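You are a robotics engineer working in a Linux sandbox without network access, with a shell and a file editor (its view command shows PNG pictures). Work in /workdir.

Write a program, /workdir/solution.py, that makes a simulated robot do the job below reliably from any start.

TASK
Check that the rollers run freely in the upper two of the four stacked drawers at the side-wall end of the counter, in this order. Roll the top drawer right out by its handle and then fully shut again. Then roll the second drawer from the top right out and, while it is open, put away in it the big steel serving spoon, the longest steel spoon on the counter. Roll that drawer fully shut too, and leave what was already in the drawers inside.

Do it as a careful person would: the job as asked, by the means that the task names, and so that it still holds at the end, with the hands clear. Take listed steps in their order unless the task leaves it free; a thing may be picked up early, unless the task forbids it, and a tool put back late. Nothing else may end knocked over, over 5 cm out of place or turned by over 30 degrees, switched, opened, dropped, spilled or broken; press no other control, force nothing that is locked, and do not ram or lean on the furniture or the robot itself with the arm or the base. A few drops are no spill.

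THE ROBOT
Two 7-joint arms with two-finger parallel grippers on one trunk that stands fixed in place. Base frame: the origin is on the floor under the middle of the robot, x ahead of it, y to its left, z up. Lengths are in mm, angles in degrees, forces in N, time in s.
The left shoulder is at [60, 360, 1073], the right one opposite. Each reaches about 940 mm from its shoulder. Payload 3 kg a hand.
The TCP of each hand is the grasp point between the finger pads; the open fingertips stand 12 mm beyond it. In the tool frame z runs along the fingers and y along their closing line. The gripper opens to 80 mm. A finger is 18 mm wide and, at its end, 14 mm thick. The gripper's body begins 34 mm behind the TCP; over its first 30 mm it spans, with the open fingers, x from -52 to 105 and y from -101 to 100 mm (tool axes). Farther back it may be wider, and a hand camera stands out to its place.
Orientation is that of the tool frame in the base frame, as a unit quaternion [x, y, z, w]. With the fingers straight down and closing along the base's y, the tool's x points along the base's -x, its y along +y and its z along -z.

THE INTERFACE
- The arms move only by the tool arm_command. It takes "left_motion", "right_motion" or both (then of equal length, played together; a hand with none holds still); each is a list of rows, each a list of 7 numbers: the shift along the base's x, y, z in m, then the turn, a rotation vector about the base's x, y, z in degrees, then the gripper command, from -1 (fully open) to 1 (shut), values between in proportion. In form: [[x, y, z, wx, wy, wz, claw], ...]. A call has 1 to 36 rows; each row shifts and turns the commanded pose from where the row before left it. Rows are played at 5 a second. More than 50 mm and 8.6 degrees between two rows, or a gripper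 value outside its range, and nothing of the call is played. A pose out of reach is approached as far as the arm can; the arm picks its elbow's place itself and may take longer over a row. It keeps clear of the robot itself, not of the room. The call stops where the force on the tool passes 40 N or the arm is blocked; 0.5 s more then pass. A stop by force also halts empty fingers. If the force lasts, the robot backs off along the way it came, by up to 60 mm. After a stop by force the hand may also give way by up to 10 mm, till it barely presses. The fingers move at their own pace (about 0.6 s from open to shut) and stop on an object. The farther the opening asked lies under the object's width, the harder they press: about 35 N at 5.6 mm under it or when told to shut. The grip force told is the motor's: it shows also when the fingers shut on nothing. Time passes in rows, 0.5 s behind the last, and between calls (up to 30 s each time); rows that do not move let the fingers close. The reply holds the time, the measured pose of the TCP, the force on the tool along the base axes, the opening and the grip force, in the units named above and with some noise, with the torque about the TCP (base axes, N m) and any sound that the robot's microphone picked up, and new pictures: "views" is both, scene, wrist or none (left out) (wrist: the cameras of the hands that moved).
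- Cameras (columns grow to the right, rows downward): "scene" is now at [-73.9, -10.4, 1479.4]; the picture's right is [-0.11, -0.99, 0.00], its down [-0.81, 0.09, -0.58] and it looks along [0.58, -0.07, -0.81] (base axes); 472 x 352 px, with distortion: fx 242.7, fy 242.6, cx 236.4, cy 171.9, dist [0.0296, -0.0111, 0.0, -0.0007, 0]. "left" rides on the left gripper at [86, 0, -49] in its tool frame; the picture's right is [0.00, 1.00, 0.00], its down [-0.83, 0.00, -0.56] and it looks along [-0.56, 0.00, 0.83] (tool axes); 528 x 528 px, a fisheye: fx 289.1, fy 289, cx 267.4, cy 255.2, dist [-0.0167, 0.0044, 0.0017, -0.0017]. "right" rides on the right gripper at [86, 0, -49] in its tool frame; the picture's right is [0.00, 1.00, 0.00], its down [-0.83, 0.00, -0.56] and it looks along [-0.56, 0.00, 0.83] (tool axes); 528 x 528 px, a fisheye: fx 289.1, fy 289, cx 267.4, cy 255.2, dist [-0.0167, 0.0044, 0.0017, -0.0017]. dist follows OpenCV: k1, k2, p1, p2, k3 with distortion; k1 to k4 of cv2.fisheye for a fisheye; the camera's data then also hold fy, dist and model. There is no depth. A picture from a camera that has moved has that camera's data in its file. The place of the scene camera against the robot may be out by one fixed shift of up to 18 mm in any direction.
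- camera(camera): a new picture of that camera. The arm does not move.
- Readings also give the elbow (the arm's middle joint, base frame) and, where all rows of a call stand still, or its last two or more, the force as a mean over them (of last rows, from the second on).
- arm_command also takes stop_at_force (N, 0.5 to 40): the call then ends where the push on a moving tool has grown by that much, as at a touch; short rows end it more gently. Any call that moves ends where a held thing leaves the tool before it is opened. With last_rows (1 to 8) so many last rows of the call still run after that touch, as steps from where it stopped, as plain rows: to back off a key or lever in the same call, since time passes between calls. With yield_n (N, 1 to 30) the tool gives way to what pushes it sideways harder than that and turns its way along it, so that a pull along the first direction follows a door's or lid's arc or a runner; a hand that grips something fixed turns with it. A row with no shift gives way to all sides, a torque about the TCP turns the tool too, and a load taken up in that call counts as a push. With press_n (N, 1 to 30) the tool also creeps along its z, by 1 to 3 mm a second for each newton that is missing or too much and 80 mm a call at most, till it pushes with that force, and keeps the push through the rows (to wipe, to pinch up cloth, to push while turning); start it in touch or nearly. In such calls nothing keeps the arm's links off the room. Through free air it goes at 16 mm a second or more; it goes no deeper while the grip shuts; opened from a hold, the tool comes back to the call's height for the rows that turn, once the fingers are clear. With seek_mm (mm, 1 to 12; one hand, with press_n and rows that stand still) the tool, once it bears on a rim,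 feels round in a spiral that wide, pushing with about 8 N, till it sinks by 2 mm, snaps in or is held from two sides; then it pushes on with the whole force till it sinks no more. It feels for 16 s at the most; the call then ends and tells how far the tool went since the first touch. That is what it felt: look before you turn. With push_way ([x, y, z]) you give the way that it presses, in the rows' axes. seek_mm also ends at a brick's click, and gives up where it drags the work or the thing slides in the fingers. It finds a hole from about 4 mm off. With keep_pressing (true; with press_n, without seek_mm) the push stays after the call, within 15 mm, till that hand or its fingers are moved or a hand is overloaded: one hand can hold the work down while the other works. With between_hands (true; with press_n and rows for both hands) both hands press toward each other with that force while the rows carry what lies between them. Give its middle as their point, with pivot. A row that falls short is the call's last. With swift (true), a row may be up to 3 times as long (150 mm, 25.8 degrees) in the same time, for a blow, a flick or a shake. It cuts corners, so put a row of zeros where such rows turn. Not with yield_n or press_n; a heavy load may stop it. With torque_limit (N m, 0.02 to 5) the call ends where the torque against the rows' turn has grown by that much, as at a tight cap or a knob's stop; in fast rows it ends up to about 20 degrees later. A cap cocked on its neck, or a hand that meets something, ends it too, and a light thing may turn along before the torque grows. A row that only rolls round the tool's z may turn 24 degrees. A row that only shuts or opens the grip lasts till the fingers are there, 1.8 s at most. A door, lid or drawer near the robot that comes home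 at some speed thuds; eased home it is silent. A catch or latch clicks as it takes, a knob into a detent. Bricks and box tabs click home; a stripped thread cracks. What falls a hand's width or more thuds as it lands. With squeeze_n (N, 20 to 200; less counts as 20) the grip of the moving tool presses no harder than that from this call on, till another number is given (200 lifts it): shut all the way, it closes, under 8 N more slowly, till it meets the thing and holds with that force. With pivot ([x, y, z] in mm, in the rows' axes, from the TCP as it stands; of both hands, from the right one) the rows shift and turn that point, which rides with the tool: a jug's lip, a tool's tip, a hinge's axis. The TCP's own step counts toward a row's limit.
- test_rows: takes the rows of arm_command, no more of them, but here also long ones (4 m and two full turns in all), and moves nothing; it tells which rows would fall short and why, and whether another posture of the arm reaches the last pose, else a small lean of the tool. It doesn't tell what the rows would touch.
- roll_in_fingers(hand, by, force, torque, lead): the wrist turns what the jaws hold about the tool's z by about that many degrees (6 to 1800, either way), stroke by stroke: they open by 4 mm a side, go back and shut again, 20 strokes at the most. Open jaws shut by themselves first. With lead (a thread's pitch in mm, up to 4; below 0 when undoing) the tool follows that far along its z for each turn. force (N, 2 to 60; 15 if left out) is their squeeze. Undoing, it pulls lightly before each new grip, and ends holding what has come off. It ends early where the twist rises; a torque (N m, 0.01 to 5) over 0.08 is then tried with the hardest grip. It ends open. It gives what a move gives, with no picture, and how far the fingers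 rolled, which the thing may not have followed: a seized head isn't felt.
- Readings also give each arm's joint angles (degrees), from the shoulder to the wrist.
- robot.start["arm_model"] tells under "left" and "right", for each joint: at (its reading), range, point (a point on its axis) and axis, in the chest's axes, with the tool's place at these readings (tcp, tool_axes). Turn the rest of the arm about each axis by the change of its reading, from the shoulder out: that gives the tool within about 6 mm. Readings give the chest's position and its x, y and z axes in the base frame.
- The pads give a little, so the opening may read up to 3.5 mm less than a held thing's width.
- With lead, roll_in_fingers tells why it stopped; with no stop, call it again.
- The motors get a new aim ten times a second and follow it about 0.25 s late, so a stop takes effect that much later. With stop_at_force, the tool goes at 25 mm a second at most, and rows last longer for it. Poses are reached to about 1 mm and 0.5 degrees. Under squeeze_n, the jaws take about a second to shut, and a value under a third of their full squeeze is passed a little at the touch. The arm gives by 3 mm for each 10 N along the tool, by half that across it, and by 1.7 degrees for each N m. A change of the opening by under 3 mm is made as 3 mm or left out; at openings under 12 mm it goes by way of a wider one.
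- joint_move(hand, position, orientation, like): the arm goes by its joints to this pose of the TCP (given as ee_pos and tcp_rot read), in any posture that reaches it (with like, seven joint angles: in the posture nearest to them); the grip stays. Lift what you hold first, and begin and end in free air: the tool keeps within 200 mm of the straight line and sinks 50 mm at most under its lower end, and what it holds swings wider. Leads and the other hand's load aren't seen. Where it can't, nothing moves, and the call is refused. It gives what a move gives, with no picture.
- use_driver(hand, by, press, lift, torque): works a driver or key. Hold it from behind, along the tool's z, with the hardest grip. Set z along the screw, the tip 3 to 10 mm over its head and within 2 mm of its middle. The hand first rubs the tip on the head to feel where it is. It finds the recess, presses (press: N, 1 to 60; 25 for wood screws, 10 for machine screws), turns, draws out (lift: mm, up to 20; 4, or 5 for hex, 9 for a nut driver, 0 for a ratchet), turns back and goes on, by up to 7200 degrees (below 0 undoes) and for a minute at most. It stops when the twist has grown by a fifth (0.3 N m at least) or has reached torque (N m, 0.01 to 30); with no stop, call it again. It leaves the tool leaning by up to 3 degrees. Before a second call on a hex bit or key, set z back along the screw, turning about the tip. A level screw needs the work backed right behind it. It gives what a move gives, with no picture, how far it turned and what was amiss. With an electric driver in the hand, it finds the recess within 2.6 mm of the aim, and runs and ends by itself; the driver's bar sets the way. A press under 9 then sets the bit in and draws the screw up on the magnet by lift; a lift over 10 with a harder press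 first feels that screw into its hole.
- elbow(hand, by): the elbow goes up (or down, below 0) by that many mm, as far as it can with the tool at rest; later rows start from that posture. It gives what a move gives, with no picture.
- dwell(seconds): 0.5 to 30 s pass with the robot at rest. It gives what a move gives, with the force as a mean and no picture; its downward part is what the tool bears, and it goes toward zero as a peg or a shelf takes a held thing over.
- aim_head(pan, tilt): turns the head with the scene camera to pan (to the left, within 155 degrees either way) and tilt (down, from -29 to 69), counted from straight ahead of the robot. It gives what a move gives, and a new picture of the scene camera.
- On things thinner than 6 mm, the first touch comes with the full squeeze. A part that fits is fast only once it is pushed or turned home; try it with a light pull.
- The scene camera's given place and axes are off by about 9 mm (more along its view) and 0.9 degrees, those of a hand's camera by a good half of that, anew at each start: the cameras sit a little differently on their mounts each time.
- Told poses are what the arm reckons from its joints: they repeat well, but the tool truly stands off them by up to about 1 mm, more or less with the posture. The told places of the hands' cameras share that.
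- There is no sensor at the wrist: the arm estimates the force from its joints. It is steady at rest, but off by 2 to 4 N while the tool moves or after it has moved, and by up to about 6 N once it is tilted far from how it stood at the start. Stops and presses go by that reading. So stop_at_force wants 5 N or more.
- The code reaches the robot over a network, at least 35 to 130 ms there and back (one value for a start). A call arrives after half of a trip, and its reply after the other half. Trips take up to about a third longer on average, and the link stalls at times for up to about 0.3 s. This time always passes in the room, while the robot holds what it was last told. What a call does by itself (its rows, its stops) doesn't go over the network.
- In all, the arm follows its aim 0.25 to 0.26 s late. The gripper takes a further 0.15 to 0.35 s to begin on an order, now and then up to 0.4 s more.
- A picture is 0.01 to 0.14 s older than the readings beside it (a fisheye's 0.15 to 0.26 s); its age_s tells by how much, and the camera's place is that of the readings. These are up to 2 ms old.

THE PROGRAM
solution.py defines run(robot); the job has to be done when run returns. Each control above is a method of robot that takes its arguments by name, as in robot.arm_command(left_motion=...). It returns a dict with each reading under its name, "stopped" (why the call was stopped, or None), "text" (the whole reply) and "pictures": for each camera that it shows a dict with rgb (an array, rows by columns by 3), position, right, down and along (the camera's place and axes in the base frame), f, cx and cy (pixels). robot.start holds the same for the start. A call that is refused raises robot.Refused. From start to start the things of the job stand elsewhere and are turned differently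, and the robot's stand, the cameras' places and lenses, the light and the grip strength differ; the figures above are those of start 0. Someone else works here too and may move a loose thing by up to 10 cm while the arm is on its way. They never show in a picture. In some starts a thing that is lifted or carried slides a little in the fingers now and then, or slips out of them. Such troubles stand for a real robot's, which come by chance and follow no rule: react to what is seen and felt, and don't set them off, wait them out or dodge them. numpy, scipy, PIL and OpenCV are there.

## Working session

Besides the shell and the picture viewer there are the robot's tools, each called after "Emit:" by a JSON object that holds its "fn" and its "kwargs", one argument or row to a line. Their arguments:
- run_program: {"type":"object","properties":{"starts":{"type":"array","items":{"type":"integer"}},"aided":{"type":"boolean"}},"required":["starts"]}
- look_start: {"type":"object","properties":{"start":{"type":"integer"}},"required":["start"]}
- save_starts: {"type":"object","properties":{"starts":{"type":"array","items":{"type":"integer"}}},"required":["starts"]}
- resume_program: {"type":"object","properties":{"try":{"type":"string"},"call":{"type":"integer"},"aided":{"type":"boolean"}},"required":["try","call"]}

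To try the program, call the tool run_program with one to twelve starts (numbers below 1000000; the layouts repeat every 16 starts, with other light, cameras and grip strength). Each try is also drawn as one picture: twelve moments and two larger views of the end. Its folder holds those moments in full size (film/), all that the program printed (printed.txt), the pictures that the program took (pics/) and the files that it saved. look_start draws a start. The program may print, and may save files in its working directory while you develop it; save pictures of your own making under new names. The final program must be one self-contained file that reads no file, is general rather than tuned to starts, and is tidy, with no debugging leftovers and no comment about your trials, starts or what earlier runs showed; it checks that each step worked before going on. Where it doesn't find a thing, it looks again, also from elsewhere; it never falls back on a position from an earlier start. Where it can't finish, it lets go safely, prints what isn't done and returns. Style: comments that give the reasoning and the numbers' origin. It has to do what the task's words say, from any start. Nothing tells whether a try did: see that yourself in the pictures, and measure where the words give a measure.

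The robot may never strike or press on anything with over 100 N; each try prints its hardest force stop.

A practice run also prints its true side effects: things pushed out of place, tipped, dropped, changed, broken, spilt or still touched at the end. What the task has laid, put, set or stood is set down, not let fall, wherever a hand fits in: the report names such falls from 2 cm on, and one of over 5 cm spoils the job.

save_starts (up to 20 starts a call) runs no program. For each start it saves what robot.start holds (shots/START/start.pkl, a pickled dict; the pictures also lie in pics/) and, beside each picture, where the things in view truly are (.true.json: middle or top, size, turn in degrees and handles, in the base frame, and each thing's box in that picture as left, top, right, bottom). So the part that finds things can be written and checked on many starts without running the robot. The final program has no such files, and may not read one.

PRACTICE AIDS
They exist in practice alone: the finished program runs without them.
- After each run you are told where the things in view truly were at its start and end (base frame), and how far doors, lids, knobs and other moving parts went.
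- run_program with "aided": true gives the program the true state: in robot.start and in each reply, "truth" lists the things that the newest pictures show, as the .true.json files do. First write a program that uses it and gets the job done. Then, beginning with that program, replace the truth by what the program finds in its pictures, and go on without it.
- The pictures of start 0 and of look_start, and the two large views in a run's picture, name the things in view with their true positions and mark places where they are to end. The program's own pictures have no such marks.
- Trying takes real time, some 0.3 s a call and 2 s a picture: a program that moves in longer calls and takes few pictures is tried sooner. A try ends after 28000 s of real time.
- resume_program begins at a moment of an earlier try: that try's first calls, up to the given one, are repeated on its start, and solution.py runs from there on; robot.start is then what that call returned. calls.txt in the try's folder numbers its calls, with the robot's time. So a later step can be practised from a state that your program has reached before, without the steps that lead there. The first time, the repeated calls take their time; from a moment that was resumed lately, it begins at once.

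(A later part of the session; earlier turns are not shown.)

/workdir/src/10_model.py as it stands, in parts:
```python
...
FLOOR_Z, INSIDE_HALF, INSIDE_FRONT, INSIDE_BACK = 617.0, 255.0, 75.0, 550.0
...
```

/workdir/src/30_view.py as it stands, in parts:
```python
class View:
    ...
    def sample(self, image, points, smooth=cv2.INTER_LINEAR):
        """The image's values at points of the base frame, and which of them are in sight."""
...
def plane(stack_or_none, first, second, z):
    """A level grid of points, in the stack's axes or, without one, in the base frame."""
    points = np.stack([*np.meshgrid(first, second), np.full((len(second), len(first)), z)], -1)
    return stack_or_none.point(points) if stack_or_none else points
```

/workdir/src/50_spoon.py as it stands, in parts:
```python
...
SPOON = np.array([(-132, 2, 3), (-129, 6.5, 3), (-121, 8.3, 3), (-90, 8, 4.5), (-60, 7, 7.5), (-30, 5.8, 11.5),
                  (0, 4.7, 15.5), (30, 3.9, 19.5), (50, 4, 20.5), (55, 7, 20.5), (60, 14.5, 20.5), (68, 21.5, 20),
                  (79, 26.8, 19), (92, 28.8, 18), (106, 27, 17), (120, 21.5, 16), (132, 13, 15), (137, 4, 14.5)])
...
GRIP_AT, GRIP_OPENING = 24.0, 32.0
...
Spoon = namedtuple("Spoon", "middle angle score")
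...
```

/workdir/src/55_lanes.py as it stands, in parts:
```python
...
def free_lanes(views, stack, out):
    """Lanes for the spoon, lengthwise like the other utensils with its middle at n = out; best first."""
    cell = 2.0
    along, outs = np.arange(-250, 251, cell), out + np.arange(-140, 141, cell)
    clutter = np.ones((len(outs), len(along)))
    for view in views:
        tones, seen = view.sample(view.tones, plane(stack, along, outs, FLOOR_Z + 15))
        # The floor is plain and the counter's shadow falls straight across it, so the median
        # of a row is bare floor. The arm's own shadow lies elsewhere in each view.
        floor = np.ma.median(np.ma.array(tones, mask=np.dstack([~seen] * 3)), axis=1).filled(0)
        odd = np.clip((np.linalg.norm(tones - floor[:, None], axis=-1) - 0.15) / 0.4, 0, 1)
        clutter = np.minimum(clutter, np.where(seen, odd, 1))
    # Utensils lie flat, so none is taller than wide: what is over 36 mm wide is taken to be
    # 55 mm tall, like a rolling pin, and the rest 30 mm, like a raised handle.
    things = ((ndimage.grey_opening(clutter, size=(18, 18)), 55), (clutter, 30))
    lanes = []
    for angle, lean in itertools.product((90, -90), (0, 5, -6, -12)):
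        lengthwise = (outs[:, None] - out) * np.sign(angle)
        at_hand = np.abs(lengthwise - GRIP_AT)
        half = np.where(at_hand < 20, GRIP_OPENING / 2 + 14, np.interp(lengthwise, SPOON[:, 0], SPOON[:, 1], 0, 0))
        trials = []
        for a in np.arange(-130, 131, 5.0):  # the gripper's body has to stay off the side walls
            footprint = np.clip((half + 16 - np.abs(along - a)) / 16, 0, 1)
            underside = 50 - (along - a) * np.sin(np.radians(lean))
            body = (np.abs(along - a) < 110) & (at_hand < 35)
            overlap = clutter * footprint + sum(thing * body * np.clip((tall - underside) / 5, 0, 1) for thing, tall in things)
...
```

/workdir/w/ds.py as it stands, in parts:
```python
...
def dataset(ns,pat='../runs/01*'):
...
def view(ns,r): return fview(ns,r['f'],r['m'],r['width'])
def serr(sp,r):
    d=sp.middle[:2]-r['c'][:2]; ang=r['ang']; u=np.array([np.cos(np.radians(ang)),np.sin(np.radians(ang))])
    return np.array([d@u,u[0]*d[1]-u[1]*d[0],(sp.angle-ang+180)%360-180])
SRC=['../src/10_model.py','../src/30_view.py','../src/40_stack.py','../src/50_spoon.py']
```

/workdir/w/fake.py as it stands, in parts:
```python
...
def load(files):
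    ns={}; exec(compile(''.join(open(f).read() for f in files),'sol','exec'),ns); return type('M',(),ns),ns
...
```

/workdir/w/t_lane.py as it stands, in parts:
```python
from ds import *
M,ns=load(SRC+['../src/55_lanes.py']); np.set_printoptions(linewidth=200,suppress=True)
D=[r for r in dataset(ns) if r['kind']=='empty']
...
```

```bash
cd /workdir/w && cat > t_cl.py <<'EOF'
from ds import *
from scipy import ndimage
M,ns=load(SRC); D=dataset(ns); plane=ns['plane']; ims=[]
runs=sorted({r['f'].split('/')[2] for r in D if r['kind']=='empty'})
for run in runs[::3][:8]:
    e=[r for r in D if r['kind']=='empty' and run+'/' in r['f']][:2]; st=e[0]['st']; out=max(e[0]['slid'][1]-239,122)
    along,outs=np.arange(-250,251,2.),out+np.arange(-140,141,2.); clutter=np.ones((len(outs),len(along))); row=[]
    for r in e:
        v=view(ns,r); P=plane(st,along,outs,617+15); tones,seen=v.sample(v.tones,P)
        floor=np.ma.median(np.ma.array(tones,mask=np.dstack([~seen]*3)),axis=1).filled(0)
        odd=np.clip((np.linalg.norm(tones-floor[:,None],axis=-1)-.15)/.4,0,1); clutter=np.minimum(clutter,np.where(seen,odd,1)); row.append(v.sample(v.rgb,P)[0][...,::-1]*1.4)
    row=(row*2)[:2]
    ims.append(np.hstack(row+[np.dstack([clutter*255]*3)]))
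ims=np.vstack([np.hstack(ims[i:i+2]) for i in range(0,len(ims)-1,2)])
cv2.imwrite('o.png',cv2.resize(ims.clip(0,255).astype(np.uint8),None,fx=1.25,fy=1.25))
EOF
python3 t_cl.py
```

```text
(no output)
```

View /workdir/w/o.png

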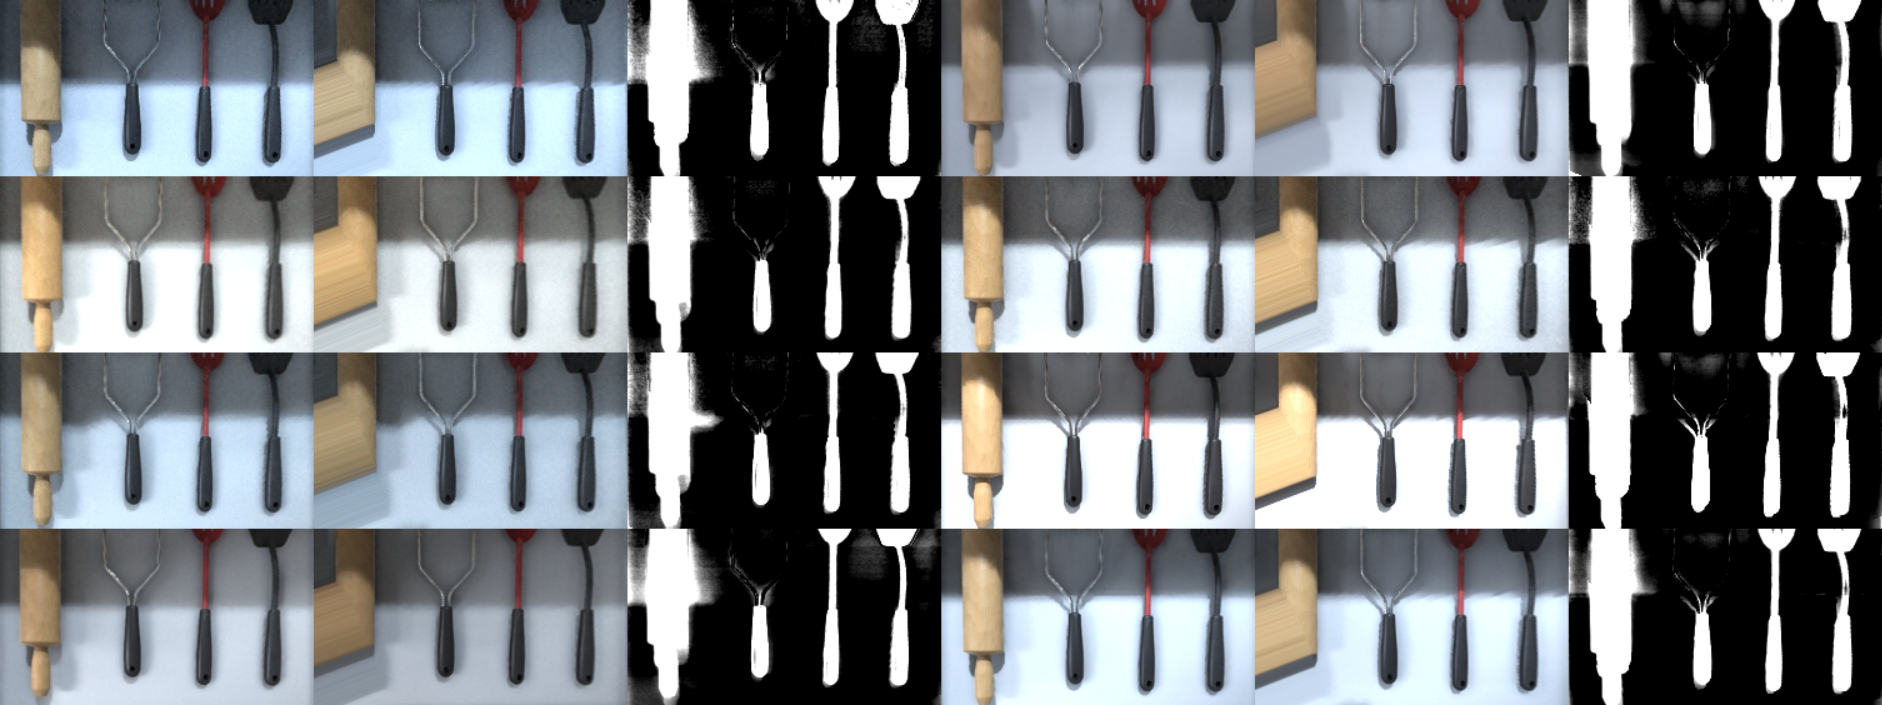

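```bash
cd /workdir && python3 - <<'EOF'
p='src/55_lanes.py'; s=open(p).read()
old=s[s.index("        odd = np.clip("):s.index("    # Utensils lie flat")]
new='''        odd = np.clip((np.linalg.norm((tones - floor[:, None]) * (0.5, 1, 1), axis=-1) - 0.2) / 0.2, 0, 1)
        # Wires are as grey as the floor, but unlike its shading they have sharp edges.
        sharp = ndimage.morphological_gradient(ndimage.uniform_filter(tones[..., 0], (3, 1)), size=(1, 5))
        odd = np.maximum(odd, np.clip((sharp - 0.12) / 0.15, 0, 1))
        clutter = np.minimum(clutter, np.where(seen, odd, 1))
'''
s=s.replace(old,new)
s=s.replace("    lanes = []\n","    lanes = []\n    free_lanes.clutter = clutter  #DEV\n")
open(p,'w').write(s)
EOF
cd w; cat > t_cl.py <<'EOF'
from ds import *
M,ns=load(SRC+['../src/55_lanes.py']); D=dataset(ns); ims=[]
runs=sorted({r['f'].split('/')[2] for r in D if r['kind']=='empty'})
for run in runs[::2]+['011_start9','013_start25']:
    e=[r for r in D if r['kind']=='empty' and run+'/' in r['f']][:2]; st=e[0]['st']; out=max(e[0]['slid'][1]-239,122)
    L=ns['free_lanes']([view(ns,r) for r in e],st,out); ims.append(ns['free_lanes'].clutter*255)
    print(run,round(e[0]['slid'][1]),' '.join('%.1f:%d/%d/%d'%l for l in L if l.lean in(0,5) and l.cost<25))
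ims+=[0*ims[0]]*(-len(ims)%6); cv2.imwrite('o.png',np.vstack([np.hstack(ims[i:i+6]) for i in range(0,len(ims),6)]).astype(np.uint8))
EOF
python3 t_cl.py
```

```text
010_start0 448 4.9:20/-90/0 5.5:20/90/5 6.2:20/-90/5 7.0:130/-90/0 7.7:-105/90/5 8.3:130/-90/5 8.6:20/90/0 9.1:-95/-90/5 21.7:125/90/0 22.4:125/90/5
011_start10 475 4.5:25/90/5 4.6:25/-90/0 5.5:130/-90/0 5.9:25/-90/5 6.8:130/-90/5 7.8:-100/-90/5 11.7:25/90/0 12.1:-100/90/5 16.2:130/90/0 17.5:130/90/5
011_start12 449 2.6:20/-90/0 3.8:20/-90/5 5.9:-100/-90/5 6.1:20/90/5 6.9:130/-90/0 8.2:130/-90/5 12.1:-105/90/5 13.8:20/90/0 23.8:125/90/5 24.3:125/90/0
011_start3 475 5.9:25/-90/0 6.8:-100/-90/5 6.9:130/-90/0 7.2:25/-90/5 8.1:130/-90/5 9.5:25/90/5 11.9:-100/90/5 16.6:25/90/0 24.8:130/90/5
011_start5 475 3.3:25/-90/0 4.5:25/-90/5 4.6:20/90/5 5.0:130/-90/0 5.9:20/90/0 6.2:130/-90/5 6.3:-100/90/5 6.5:-100/-90/5 14.5:130/90/0 15.1:130/90/5
011_start8 475 4.6:20/-90/0 5.7:20/90/5 5.9:20/-90/5 6.4:125/-90/0 7.0:-100/-90/5 7.6:125/-90/5 10.6:-105/90/5 11.2:20/90/0 18.6:125/90/0 19.2:125/90/5
012_start17 479 6.6:25/-90/0 7.3:130/-90/0 7.9:25/-90/5 8.6:130/-90/5 9.7:25/90/5 9.7:-95/-90/5 10.6:-100/90/5 15.2:25/90/0
012_start23 476 7.3:20/-90/0 8.3:20/-90/5 8.4:130/-90/0 9.6:130/-90/5 11.8:-100/-90/5 17.1:20/90/5 22.1:-105/90/5
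012_start26 478 2.7:25/-90/0 3.9:20/90/5 4.0:25/-90/5 4.3:130/-90/0 5.6:130/-90/5 6.6:-105/-90/5 10.8:20/90/0 11.5:-105/90/5 19.5:130/90/0 20.7:130/90/5
013_start16 459 3.9:20/-90/0 5.0:20/-90/5 6.0:130/-90/0 7.3:130/-90/5 9.1:-95/-90/5 9.3:20/90/5 12.9:-105/90/5 17.5:20/90/0
013_start21 478 4.1:25/-90/0 5.3:25/-90/5 7.1:130/-90/0 8.1:-100/-90/5 8.2:20/90/5 8.3:130/-90/5 12.3:-100/90/5 14.5:20/90/0
013_start25 351 3.6:125/-90/0 4.4:125/-90/5 6.9:20/-90/5 7.6:20/-90/0 9.4:-95/-90/5 12.1:-105/90/5 13.2:125/90/5 15.2:20/90/5 18.9:125/90/0 21.8:20/90/0
013_start29 448 4.2:25/-90/0 5.5:25/-90/5 5.7:130/-90/0 6.4:-100/-90/5 6.5:20/90/5 6.9:130/-90/5 8.3:-105/90/5 10.2:20/90/0 22.4:130/90/5 23.0:130/90/0
013_start31 449 3.8:20/-90/0 5.1:20/-90/5 6.0:130/-90/0 6.3:20/90/5 7.3:130/-90/5 9.0:-110/90/5 9.8:-95/-90/5 10.6:20/90/0 23.0:125/90/5 23.2:125/90/0
014_start1 475 6.2:20/-90/0 7.2:130/-90/0 7.5:20/-90/5 8.4:130/-90/5 8.6:-95/-90/5 9.3:-100/90/5 14.5:25/90/5 18.6:25/90/0 25.0:130/90/5
014_start13 448 2.8:20/-90/0 4.0:20/-90/5 5.9:20/90/5 6.7:-100/-90/5 6.8:130/-90/0 8.1:130/-90/5 9.8:-105/90/5 11.3:20/90/0 24.1:130/90/5 24.7:130/90/0
014_start15 448 2.8:20/-90/0 4.0:20/90/5 4.1:20/-90/5 5.2:130/-90/0 6.5:130/-90/5 8.0:20/90/0 8.5:-105/90/5 8.7:-90/-90/5 11.4:125/90/0 12.4:125/90/5
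014_start27 476 3.6:25/-90/0 4.9:25/-90/5 6.0:130/-90/0 6.1:-95/-90/5 7.2:130/-90/5 8.4:25/90/5 10.9:-100/90/5 14.4:25/90/0 20.8:130/90/5 22.1:130/90/0
014_start7 475 6.6:20/-90/0 7.1:125/-90/0 7.2:20/-90/5 8.3:125/-90/5 8.9:-105/-90/5 14.4:20/90/5 21.4:-105/90/5
011_start9 349 3.2:130/-90/0 4.2:130/-90/5 5.5:20/-90/0 6.4:20/-90/5 6.7:-100/-90/5 8.5:-105/90/5 8.9:130/90/5 14.0:20/90/5 14.3:130/90/0 17.6:20/90/0
013_start25 351 3.6:125/-90/0 4.4:125/-90/5 6.9:20/-90/5 7.6:20/-90/0 9.4:-95/-90/5 12.1:-105/90/5 13.2:125/90/5 15.2:20/90/5 18.9:125/90/0 21.8:20/90/0
```

View /workdir/w/o.png

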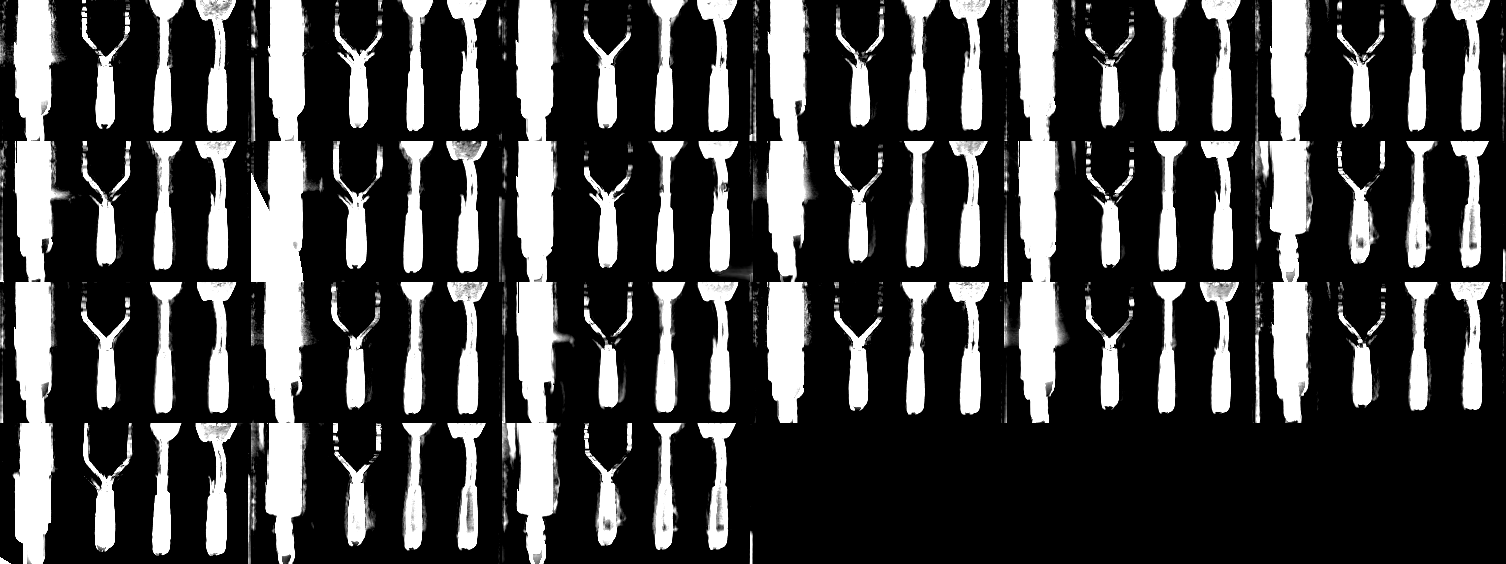

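```bash
cd /workdir && cat > src/55_lanes.py <<'EOF'


# A place for the spoon in the drawer: its cost, its a, the spoon's angle, and the degrees by
# which the wrist leans toward the side wall there.
Lane = namedtuple("Lane", "cost a angle lean")


def drawer_contents(views, stack, along, out):
    """Two maps of the drawer's floor, from 0 to 1: where solid things lie, and where wires do."""
    solid, wires = np.ones((2, len(out), len(along)))
    for view in views:
        tones, seen = view.sample(view.tones, plane(stack, along, out, FLOOR_Z + 15))
        # The floor is plain and the counter's shadow falls straight across it, so the median of
        # a row is bare floor. Shading changes its brightness by up to 0.4, its hue by half that.
        floor = np.ma.median(np.ma.array(tones, mask=np.dstack([~seen] * 3)), axis=1).filled(0)
        odd = np.linalg.norm((tones - floor[:, None]) * (0.5, 1, 1), axis=-1)
        # Wires are as grey as the floor, but unlike its shading they have sharp edges.
        sharp = ndimage.morphological_gradient(ndimage.uniform_filter(tones[..., 0], (3, 1)), size=(1, 3))
        # The arm's own shadow lies elsewhere in each view, so all must agree.
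        solid = np.minimum(solid, np.where(seen, np.clip((odd - 0.2) / 0.2, 0, 1), 1))
        wires = np.minimum(wires, np.where(seen, np.clip((sharp - 0.08) / 0.12, 0, 1), 1))
    return solid, wires


def free_lanes(views, stack, out):
    """Lanes for the spoon, lengthwise like the other utensils with its middle at n = out; best first."""
    cell = 2.0
    along, outs = np.arange(-250, 251, cell), out + np.arange(-140, 141, cell)
    solid, wires = drawer_contents(views, stack, along, outs)
    clutter = np.maximum(solid, wires)
    # Utensils lie flat, so none is taller than wide: what is over 40 mm wide is taken to be
    # 55 mm tall, like a rolling pin, and the rest 30 mm, like a raised handle.
    things = ((ndimage.grey_opening(solid, size=(20, 20)), 55), (clutter, 30))
    lanes = []
    free_lanes.clutter = clutter * .5 + things[0][0] * .5  #DEV
    for angle, lean in itertools.product((90, -90), (0, 5, -6, -12)):
        lengthwise = (outs[:, None] - out) * np.sign(angle)
        at_hand = np.abs(lengthwise - GRIP_AT)
        half = np.where(at_hand < 15, GRIP_OPENING / 2 + 14, np.interp(lengthwise, SPOON[:, 0], SPOON[:, 1], 0, 0))
        trials = []
        for a in np.arange(-130, 131, 5.0):  # the gripper's body has to stay off the side walls
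            # The deeper a thing reaches in under the spoon or the fingers, the more it counts.
            footprint = np.clip((half + 8 - np.abs(along - a)) / 12, 0, 3)
            # The gripper's body is 200 mm wide and 50 mm over the floor when the spoon is down.
            underside = 50 - (along - a) * np.sin(np.radians(lean))
            body = (np.abs(along - a) < 110) & (at_hand < 35)
            overlap = clutter * footprint + sum(thing * body * np.clip((tall - underside) / 5, 0, 1) for thing, tall in things)
            trials.append(Lane(overlap.sum() * cell ** 2 / 100 + abs(lean) / 4, a, angle, lean))  # cost in cm2
        while trials:
            lanes.append(min(trials))
            trials = [lane for lane in trials if abs(lane.a - lanes[-1].a) > 50]
    return sorted(lanes)
EOF
cd w; python3 t_cl.py
```

```text
010_start0 448 0.0:130/90/0 0.1:20/90/0 1.2:125/-90/0 1.3:130/90/5 1.4:35/-90/0 1.4:20/90/5 1.4:-100/90/5 2.4:125/-90/5 2.6:35/-90/5 6.7:-105/-90/5 14.8:-20/-90/0 16.0:-20/-90/5
011_start10 475 0.0:130/90/0 0.0:25/90/0 0.9:125/-90/0 1.2:35/-90/0 1.2:130/90/5 1.3:25/90/5 1.4:-95/90/5 2.1:125/-90/5 2.5:35/-90/5 4.2:-105/-90/5
011_start12 449 0.0:20/90/0 0.0:125/90/0 0.8:30/-90/0 1.3:20/90/5 1.3:125/90/5 1.4:125/-90/0 1.4:-100/90/5 2.1:30/-90/5 2.6:125/-90/5 4.3:-105/-90/5 23.0:-25/-90/0 24.2:-25/-90/5
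011_start3 475 0.0:130/90/0 0.0:25/90/0 1.3:125/-90/0 1.3:130/90/5 1.3:25/90/5 1.5:-100/90/5 1.8:35/-90/0 2.5:125/-90/5 3.1:35/-90/5 4.0:-110/-90/5 16.7:-20/-90/0 16.8:-55/-90/5
011_start5 475 0.0:130/90/0 0.1:25/90/0 0.7:125/-90/0 1.0:35/-90/0 1.3:130/90/5 1.3:25/90/5 1.5:-100/90/5 2.0:125/-90/5 2.2:35/-90/5 4.0:-105/-90/5 11.4:-20/-90/0 12.6:-20/-90/5
011_start8 475 0.0:125/90/0 0.1:20/90/0 1.2:125/-90/0 1.3:125/90/5 1.3:20/90/5 1.5:-100/90/5 1.6:30/-90/0 2.4:125/-90/5 2.8:30/-90/5 4.0:-110/-90/5 18.9:-25/-90/0 20.2:-25/-90/5
012_start17 479 0.0:130/90/0 0.1:25/90/0 0.6:125/-90/0 1.3:130/90/5 1.4:25/90/5 1.5:-100/90/5 1.7:35/-90/0 1.8:125/-90/5 2.9:35/-90/5 7.8:-100/-90/5 16.3:-20/-90/0 17.5:-20/-90/5
012_start23 476 0.1:125/90/0 0.6:25/90/0 1.3:125/-90/0 1.4:125/90/5 1.6:-100/90/5 1.8:25/90/5 2.5:125/-90/5 3.0:35/-90/0 4.3:35/-90/5 5.4:-110/-90/5 18.8:-20/-90/0 20.1:-20/-90/5
012_start26 478 0.0:130/90/0 0.1:25/90/0 0.4:125/-90/0 0.9:35/-90/0 1.3:130/90/5 1.3:25/90/5 1.4:-100/90/5 1.7:125/-90/5 2.1:35/-90/5 3.6:-110/-90/5 18.9:-20/-90/0 20.2:-20/-90/5
013_start16 459 0.1:130/90/0 0.1:20/90/0 0.1:125/-90/0 0.8:35/-90/0 1.3:130/90/5 1.3:20/90/5 1.4:125/-90/5 1.5:-100/90/5 2.0:35/-90/5 6.7:-105/-90/5 16.3:-20/-90/0 17.6:-20/-90/5
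013_start21 478 0.0:130/90/0 0.0:25/90/0 0.4:125/-90/0 1.3:35/-90/0 1.3:130/90/5 1.3:25/90/5 1.6:-100/90/5 1.6:125/-90/5 2.5:35/-90/5 4.8:-105/-90/5 15.6:-20/-90/0 16.9:-20/-90/5
013_start25 351 0.2:130/90/0 0.2:20/90/0 0.2:125/-90/0 1.2:35/-90/0 1.4:130/90/5 1.5:20/90/5 1.5:125/-90/5 1.6:-100/90/5 2.5:35/-90/5 4.3:-105/-90/5 16.8:-20/-90/0 18.1:-20/-90/5
013_start29 448 0.0:130/90/0 0.0:25/90/0 0.8:125/-90/0 1.2:35/-90/0 1.3:130/90/5 1.3:25/90/5 1.5:-100/90/5 2.1:125/-90/5 2.4:35/-90/5 4.9:-110/-90/5 20.7:-20/-90/0 21.9:-20/-90/5
013_start31 449 0.0:130/90/0 0.1:20/90/0 1.0:125/-90/0 1.0:35/-90/0 1.3:130/90/5 1.3:20/90/5 1.6:-105/90/5 2.3:125/-90/5 2.3:35/-90/5 7.4:-110/-90/5 12.7:-20/-90/0 13.9:-20/-90/5
014_start1 475 0.1:130/90/0 0.1:25/90/0 1.1:125/-90/0 1.4:130/90/5 1.4:25/90/5 1.5:-100/90/5 1.9:35/-90/0 2.4:125/-90/5 3.1:35/-90/5 7.0:-100/-90/5 13.4:-20/-90/0 14.6:-20/-90/5
014_start13 448 0.0:130/90/0 0.1:20/90/0 1.0:30/-90/0 1.3:130/90/5 1.3:125/-90/0 1.3:20/90/5 1.5:-100/90/5 2.3:30/-90/5 2.5:125/-90/5 4.9:-105/-90/5
014_start15 448 0.0:130/90/0 0.1:25/90/0 0.9:125/-90/0 0.9:35/-90/0 1.3:130/90/5 1.3:25/90/5 1.4:-100/90/5 2.1:125/-90/5 2.2:35/-90/5 7.7:-100/-90/5 14.5:-20/-90/0 15.7:-20/-90/5
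014_start27 476 0.0:130/90/0 0.1:25/90/0 0.9:125/-90/0 1.2:35/-90/0 1.3:130/90/5 1.3:25/90/5 1.6:-95/90/5 2.1:125/-90/5 2.4:35/-90/5 4.4:-105/-90/5 14.8:-20/-90/0 16.0:-20/-90/5
014_start7 475 0.0:125/90/0 0.6:125/-90/0 0.7:25/90/0 1.3:125/90/5 1.4:-100/90/5 1.9:125/-90/5 1.9:25/90/5 2.1:35/-90/0 3.4:35/-90/5 3.8:-110/-90/5 15.3:-20/-90/0 16.6:-20/-90/5
011_start9 349 0.0:130/90/0 0.1:125/-90/0 0.2:20/90/0 1.2:35/-90/0 1.3:130/90/5 1.4:125/-90/5 1.5:-100/90/5 1.5:20/90/5 2.5:35/-90/5 3.9:-105/-90/5 18.3:-20/-90/0 19.5:-20/-90/5
013_start25 351 0.2:130/90/0 0.2:20/90/0 0.2:125/-90/0 1.2:35/-90/0 1.4:130/90/5 1.5:20/90/5 1.5:125/-90/5 1.6:-100/90/5 2.5:35/-90/5 4.3:-105/-90/5 16.8:-20/-90/0 18.1:-20/-90/5
```

View /workdir/w/o.png

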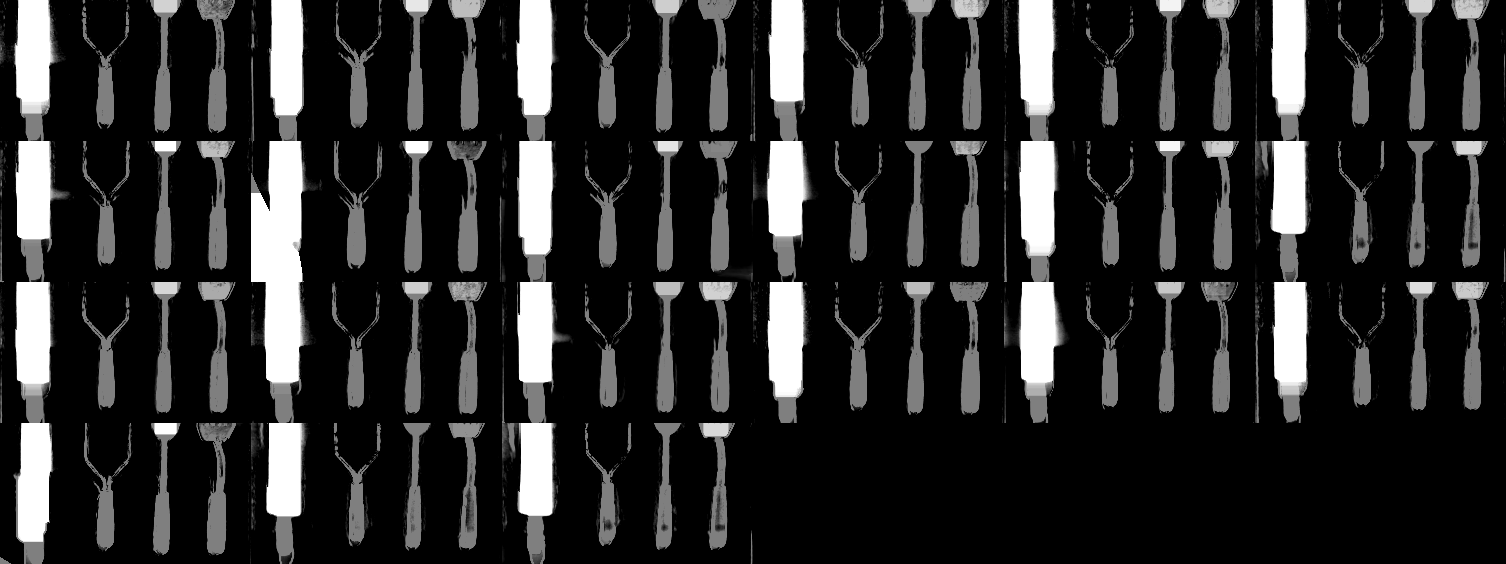

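```bash
cd /workdir/w && cat > t_dr.py <<'EOF'
from ds import *
import pickle
M,ns=load(SRC); D=dataset(ns); Spoon=ns['Spoon']; part=int(sys.argv[1]); res=[]
L=[i for i,r in enumerate(D) if r['kind']=='drawer' and '/014' not in r['f']]+[i for i,r in enumerate(D) if r['kind']=='empty'][::3]
for i in L[part::2]:
    r=D[i]; v=view(ns,r); out=r['slid'][1]
    res.append((i,[tuple(ns['search_spoon'](v,r['st'],617+l,(-230,230),(max(out-550,-100),out-75))) for l in (0,15,30,45)]))
pickle.dump(res,open(f'dr{part}.pkl','wb'))
EOF
time (OMP_NUM_THREADS=1 python3 t_dr.py 0 & OMP_NUM_THREADS=1 python3 t_dr.py 1; wait)
cat > t_dr2.py <<'EOF'
from ds import *
import pickle
M,ns=load(SRC); D=dataset(ns); Spoon=ns['Spoon']; np.set_printoptions(linewidth=200,suppress=True,precision=2)
for i,C in sorted(pickle.load(open('dr0.pkl','rb'))+pickle.load(open('dr1.pkl','rb'))):
    r=D[i]; b=Spoon(*max(C,key=lambda c:c[2]))
    if r['kind']=='empty': print(r['f'][8:19],'empty',np.array([c[2] for c in C]),b.middle.round(),b.angle)
    else: print(r['f'][8:19],np.array([c[2] for c in C]),'lvl',b.middle[2]-617,'true',r['c'][2]-628,r['t']['tilt'],serr(b,r).round())
EOF
python3 t_dr2.py
```

```text
010_start0/ empty [0.4  0.4  0.4  0.49] [157. 195. 662.] 264.5
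010_start0/ [0.63 0.55 0.5  0.51] lvl 0.0 true -1.0 3 [-1. -2. -1.]
011_start1/ empty [0.43 0.43 0.4  0.47] [149. 206. 662.] 263.0
011_start11 empty [0.35 0.38 0.36 0.41] [159. 226. 662.] 263.5
011_start12 empty [0.46 0.44 0.41 0.5 ] [146. 182. 662.] 264.0
011_start12 [0.48 0.49 0.47 0.39] lvl 15.0 true -1.0 0 [-6. -3. -1.]
011_start2/ [0.58 0.51 0.46 0.5 ] lvl 0.0 true 0.0 14 [ 0. -2.  1.]
011_start3/ empty [0.31 0.39 0.39 0.4 ] [158. 221. 662.] 264.5
011_start4/ empty [0.43 0.41 0.46 0.52] [150. 208. 662.] 263.0
011_start4/ [0.48 0.48 0.43 0.41] lvl 0.0 true -1.0 0 [-3. -2. -0.]
011_start5/ [0.56 0.55 0.5  0.47] lvl 0.0 true 0.0 14 [ 1. -1.  1.]
011_start6/ empty [0.36 0.38 0.45 0.5 ] [158. 219. 662.] 264.0
011_start6/ [0.6  0.53 0.5  0.47] lvl 0.0 true -1.0 3 [-1.  0.  0.]
011_start8/ empty [0.41 0.41 0.48 0.55] [145. 209. 662.] 263.5
011_start9/ [0.47 0.5  0.43 0.47] lvl 15.0 true -1.0 0 [-9. -3. -0.]
012_start17 empty [0.41 0.37 0.45 0.51] [158. 217. 662.] 264.0
012_start17 [0.58 0.5  0.44 0.4 ] lvl 0.0 true 0.0 14 [-0.  1.  1.]
012_start17 [0.64 0.57 0.46 0.52] lvl 0.0 true 0.0 14 [-0. -0.  1.]
012_start17 [0.56 0.5  0.46 0.43] lvl 0.0 true 0.0 14 [-0. -0.  1.]
012_start19 empty [0.31 0.31 0.31 0.38] [142. 209. 662.] 262.0
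012_start19 [0.59 0.53 0.49 0.46] lvl 0.0 true 0.0 14 [-3.  1.  1.]
012_start19 [0.36 0.32 0.36 0.4 ] lvl 45.0 true 0.0 14 [ -21. -243.  171.]
012_start19 [0.56 0.51 0.5  0.46] lvl 0.0 true 0.0 14 [ 2. -2. -1.]
012_start24 empty [0.34 0.33 0.43 0.33] [166. 217. 647.] 264.0
012_start24 [0.65 0.69 0.65 0.56] lvl 15.0 true 0.0 17 [10. -5. -2.]
012_start24 [0.67 0.66 0.59 0.5 ] lvl 0.0 true 0.0 17 [ 3. -1. -2.]
012_start24 [0.46 0.48 0.5  0.49] lvl 30.0 true 0.0 17 [  2. -20.  -3.]
012_start26 empty [0.32 0.32 0.36 0.41] [148. 207. 662.] 264.0
012_start27 empty [0.3  0.29 0.31 0.31] [-177.  -79.  662.] 207.5
013_start16 [0.63 0.55 0.51 0.4 ] lvl 0.0 true -3.0 168 [-2.  0.  1.]
013_start16 [0.54 0.49 0.41 0.39] lvl 0.0 true -3.0 168 [-5. -2.  1.]
013_start16 [0.48 0.49 0.41 0.4 ] lvl 15.0 true -3.0 168 [ -6.  42. -18.]
013_start20 empty [0.34 0.33 0.33 0.39] [158. 226. 662.] 263.5
013_start20 [0.61 0.56 0.55 0.54] lvl 0.0 true 27.0 16 [-1. -7.  3.]
013_start20 [0.51 0.52 0.54 0.52] lvl 30.0 true 27.0 16 [-2.  3.  4.]
013_start20 [0.65 0.62 0.49 0.45] lvl 0.0 true 27.0 16 [-1.  5. -4.]
013_start21 empty [0.4  0.4  0.44 0.52] [148. 206. 662.] 262.5
013_start21 [0.46 0.46 0.45 0.46] lvl 0.0 true 43.0 18 [30. -6. -3.]
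013_start21 [0.52 0.52 0.51 0.51] lvl 15.0 true 43.0 18 [12.  0. -1.]
013_start21 [0.4  0.41 0.43 0.41] lvl 30.0 true 43.0 18 [ 6. -8. -5.]
013_start22 [0.75 0.66 0.59 0.52] lvl 0.0 true -1.0 0 [-0.  1.  0.]
013_start22 [0.74 0.67 0.59 0.5 ] lvl 0.0 true -1.0 0 [-0.  1.  0.]
013_start22 [0.59 0.62 0.58 0.49] lvl 15.0 true -1.0 0 [-1. -9. -1.]
013_start25 empty [0.37 0.37 0.42 0.49] [156. 104. 662.] 265.0
013_start25 [0.47 0.49 0.48 0.5 ] lvl 45.0 true 48.0 30 [-13.   2.   1.]
013_start25 [0.52 0.49 0.47 0.51] lvl 0.0 true 48.0 30 [-14.   7.  -5.]
013_start25 [0.38 0.4  0.4  0.37] lvl 30.0 true 48.0 30 [-1. -6. 13.]
013_start28 empty [0.47 0.45 0.46 0.55] [147. 185. 662.] 263.0
013_start28 [0.49 0.48 0.5  0.5 ] lvl 30.0 true 36.0 24 [16.  3.  5.]
013_start28 [0.45 0.49 0.49 0.52] lvl 45.0 true 36.0 24 [-135.   95.   27.]
013_start28 [0.46 0.48 0.49 0.46] lvl 30.0 true 36.0 24 [14. -2. -3.]
013_start29 [0.45 0.45 0.43 0.43] lvl 15.0 true 9.0 11 [-14.  -0.  -1.]
013_start29 [0.54 0.55 0.51 0.46] lvl 15.0 true 9.0 11 [-7. -1. -1.]
013_start29 [0.39 0.4  0.38 0.38] lvl 15.0 true 9.0 11 [-14.   4.   2.]
013_start30 empty [0.32 0.39 0.39 0.44] [158. 218. 662.] 265.5
013_start30 [0.49 0.51 0.47 0.4 ] lvl 15.0 true 30.0 19 [ 1.  6. -6.]
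013_start30 [0.61 0.58 0.48 0.42] lvl 0.0 true 30.0 19 [-0.  3. -2.]
013_start30 [0.36 0.37 0.39 0.47] lvl 45.0 true 30.0 19 [ -57. -260.  157.]
013_start31 empty [0.46 0.45 0.44 0.46] [148. 190. 662.] 263.0
013_start31 [0.58 0.53 0.51 0.46] lvl 0.0 true 27.0 16 [-2. -3.  1.]
013_start31 [0.54 0.49 0.48 0.52] lvl 0.0 true 27.0 16 [-1. -5.  3.]
013_start31 [0.55 0.54 0.47 0.42] lvl 0.0 true 27.0 16 [-1.  7. -5.]
013_start39 [0.62 0.62 0.55 0.49] lvl 15.0 true 25.0 21 [-3. -2.  5.]
013_start39 [0.55 0.52 0.47 0.51] lvl 0.0 true 25.0 21 [-2. -5.  4.]
013_start39 [0.54 0.56 0.57 0.52] lvl 30.0 true 25.0 21 [-1.  1. -2.]
014_start1/ empty [0.31 0.39 0.43 0.42] [167. 218. 647.] 263.5
014_start10 empty [0.41 0.39 0.39 0.49] [149. 204. 662.] 263.0
014_start14 empty [0.34 0.35 0.37 0.44] [158. 218. 662.] 264.0
014_start15 empty [0.42 0.43 0.48 0.54] [145. 184. 662.] 263.0
014_start27 empty [0.31 0.37 0.42 0.43] [158. 222. 662.] 263.5
014_start3/ empty [0.43 0.4  0.47 0.52] [149. 205. 662.] 263.0
014_start8/ empty [0.32 0.32 0.31 0.4 ] [159. 227. 662.] 264.5
real	4m44.771s
user	9m14.443s
sys	0m6.297s
```

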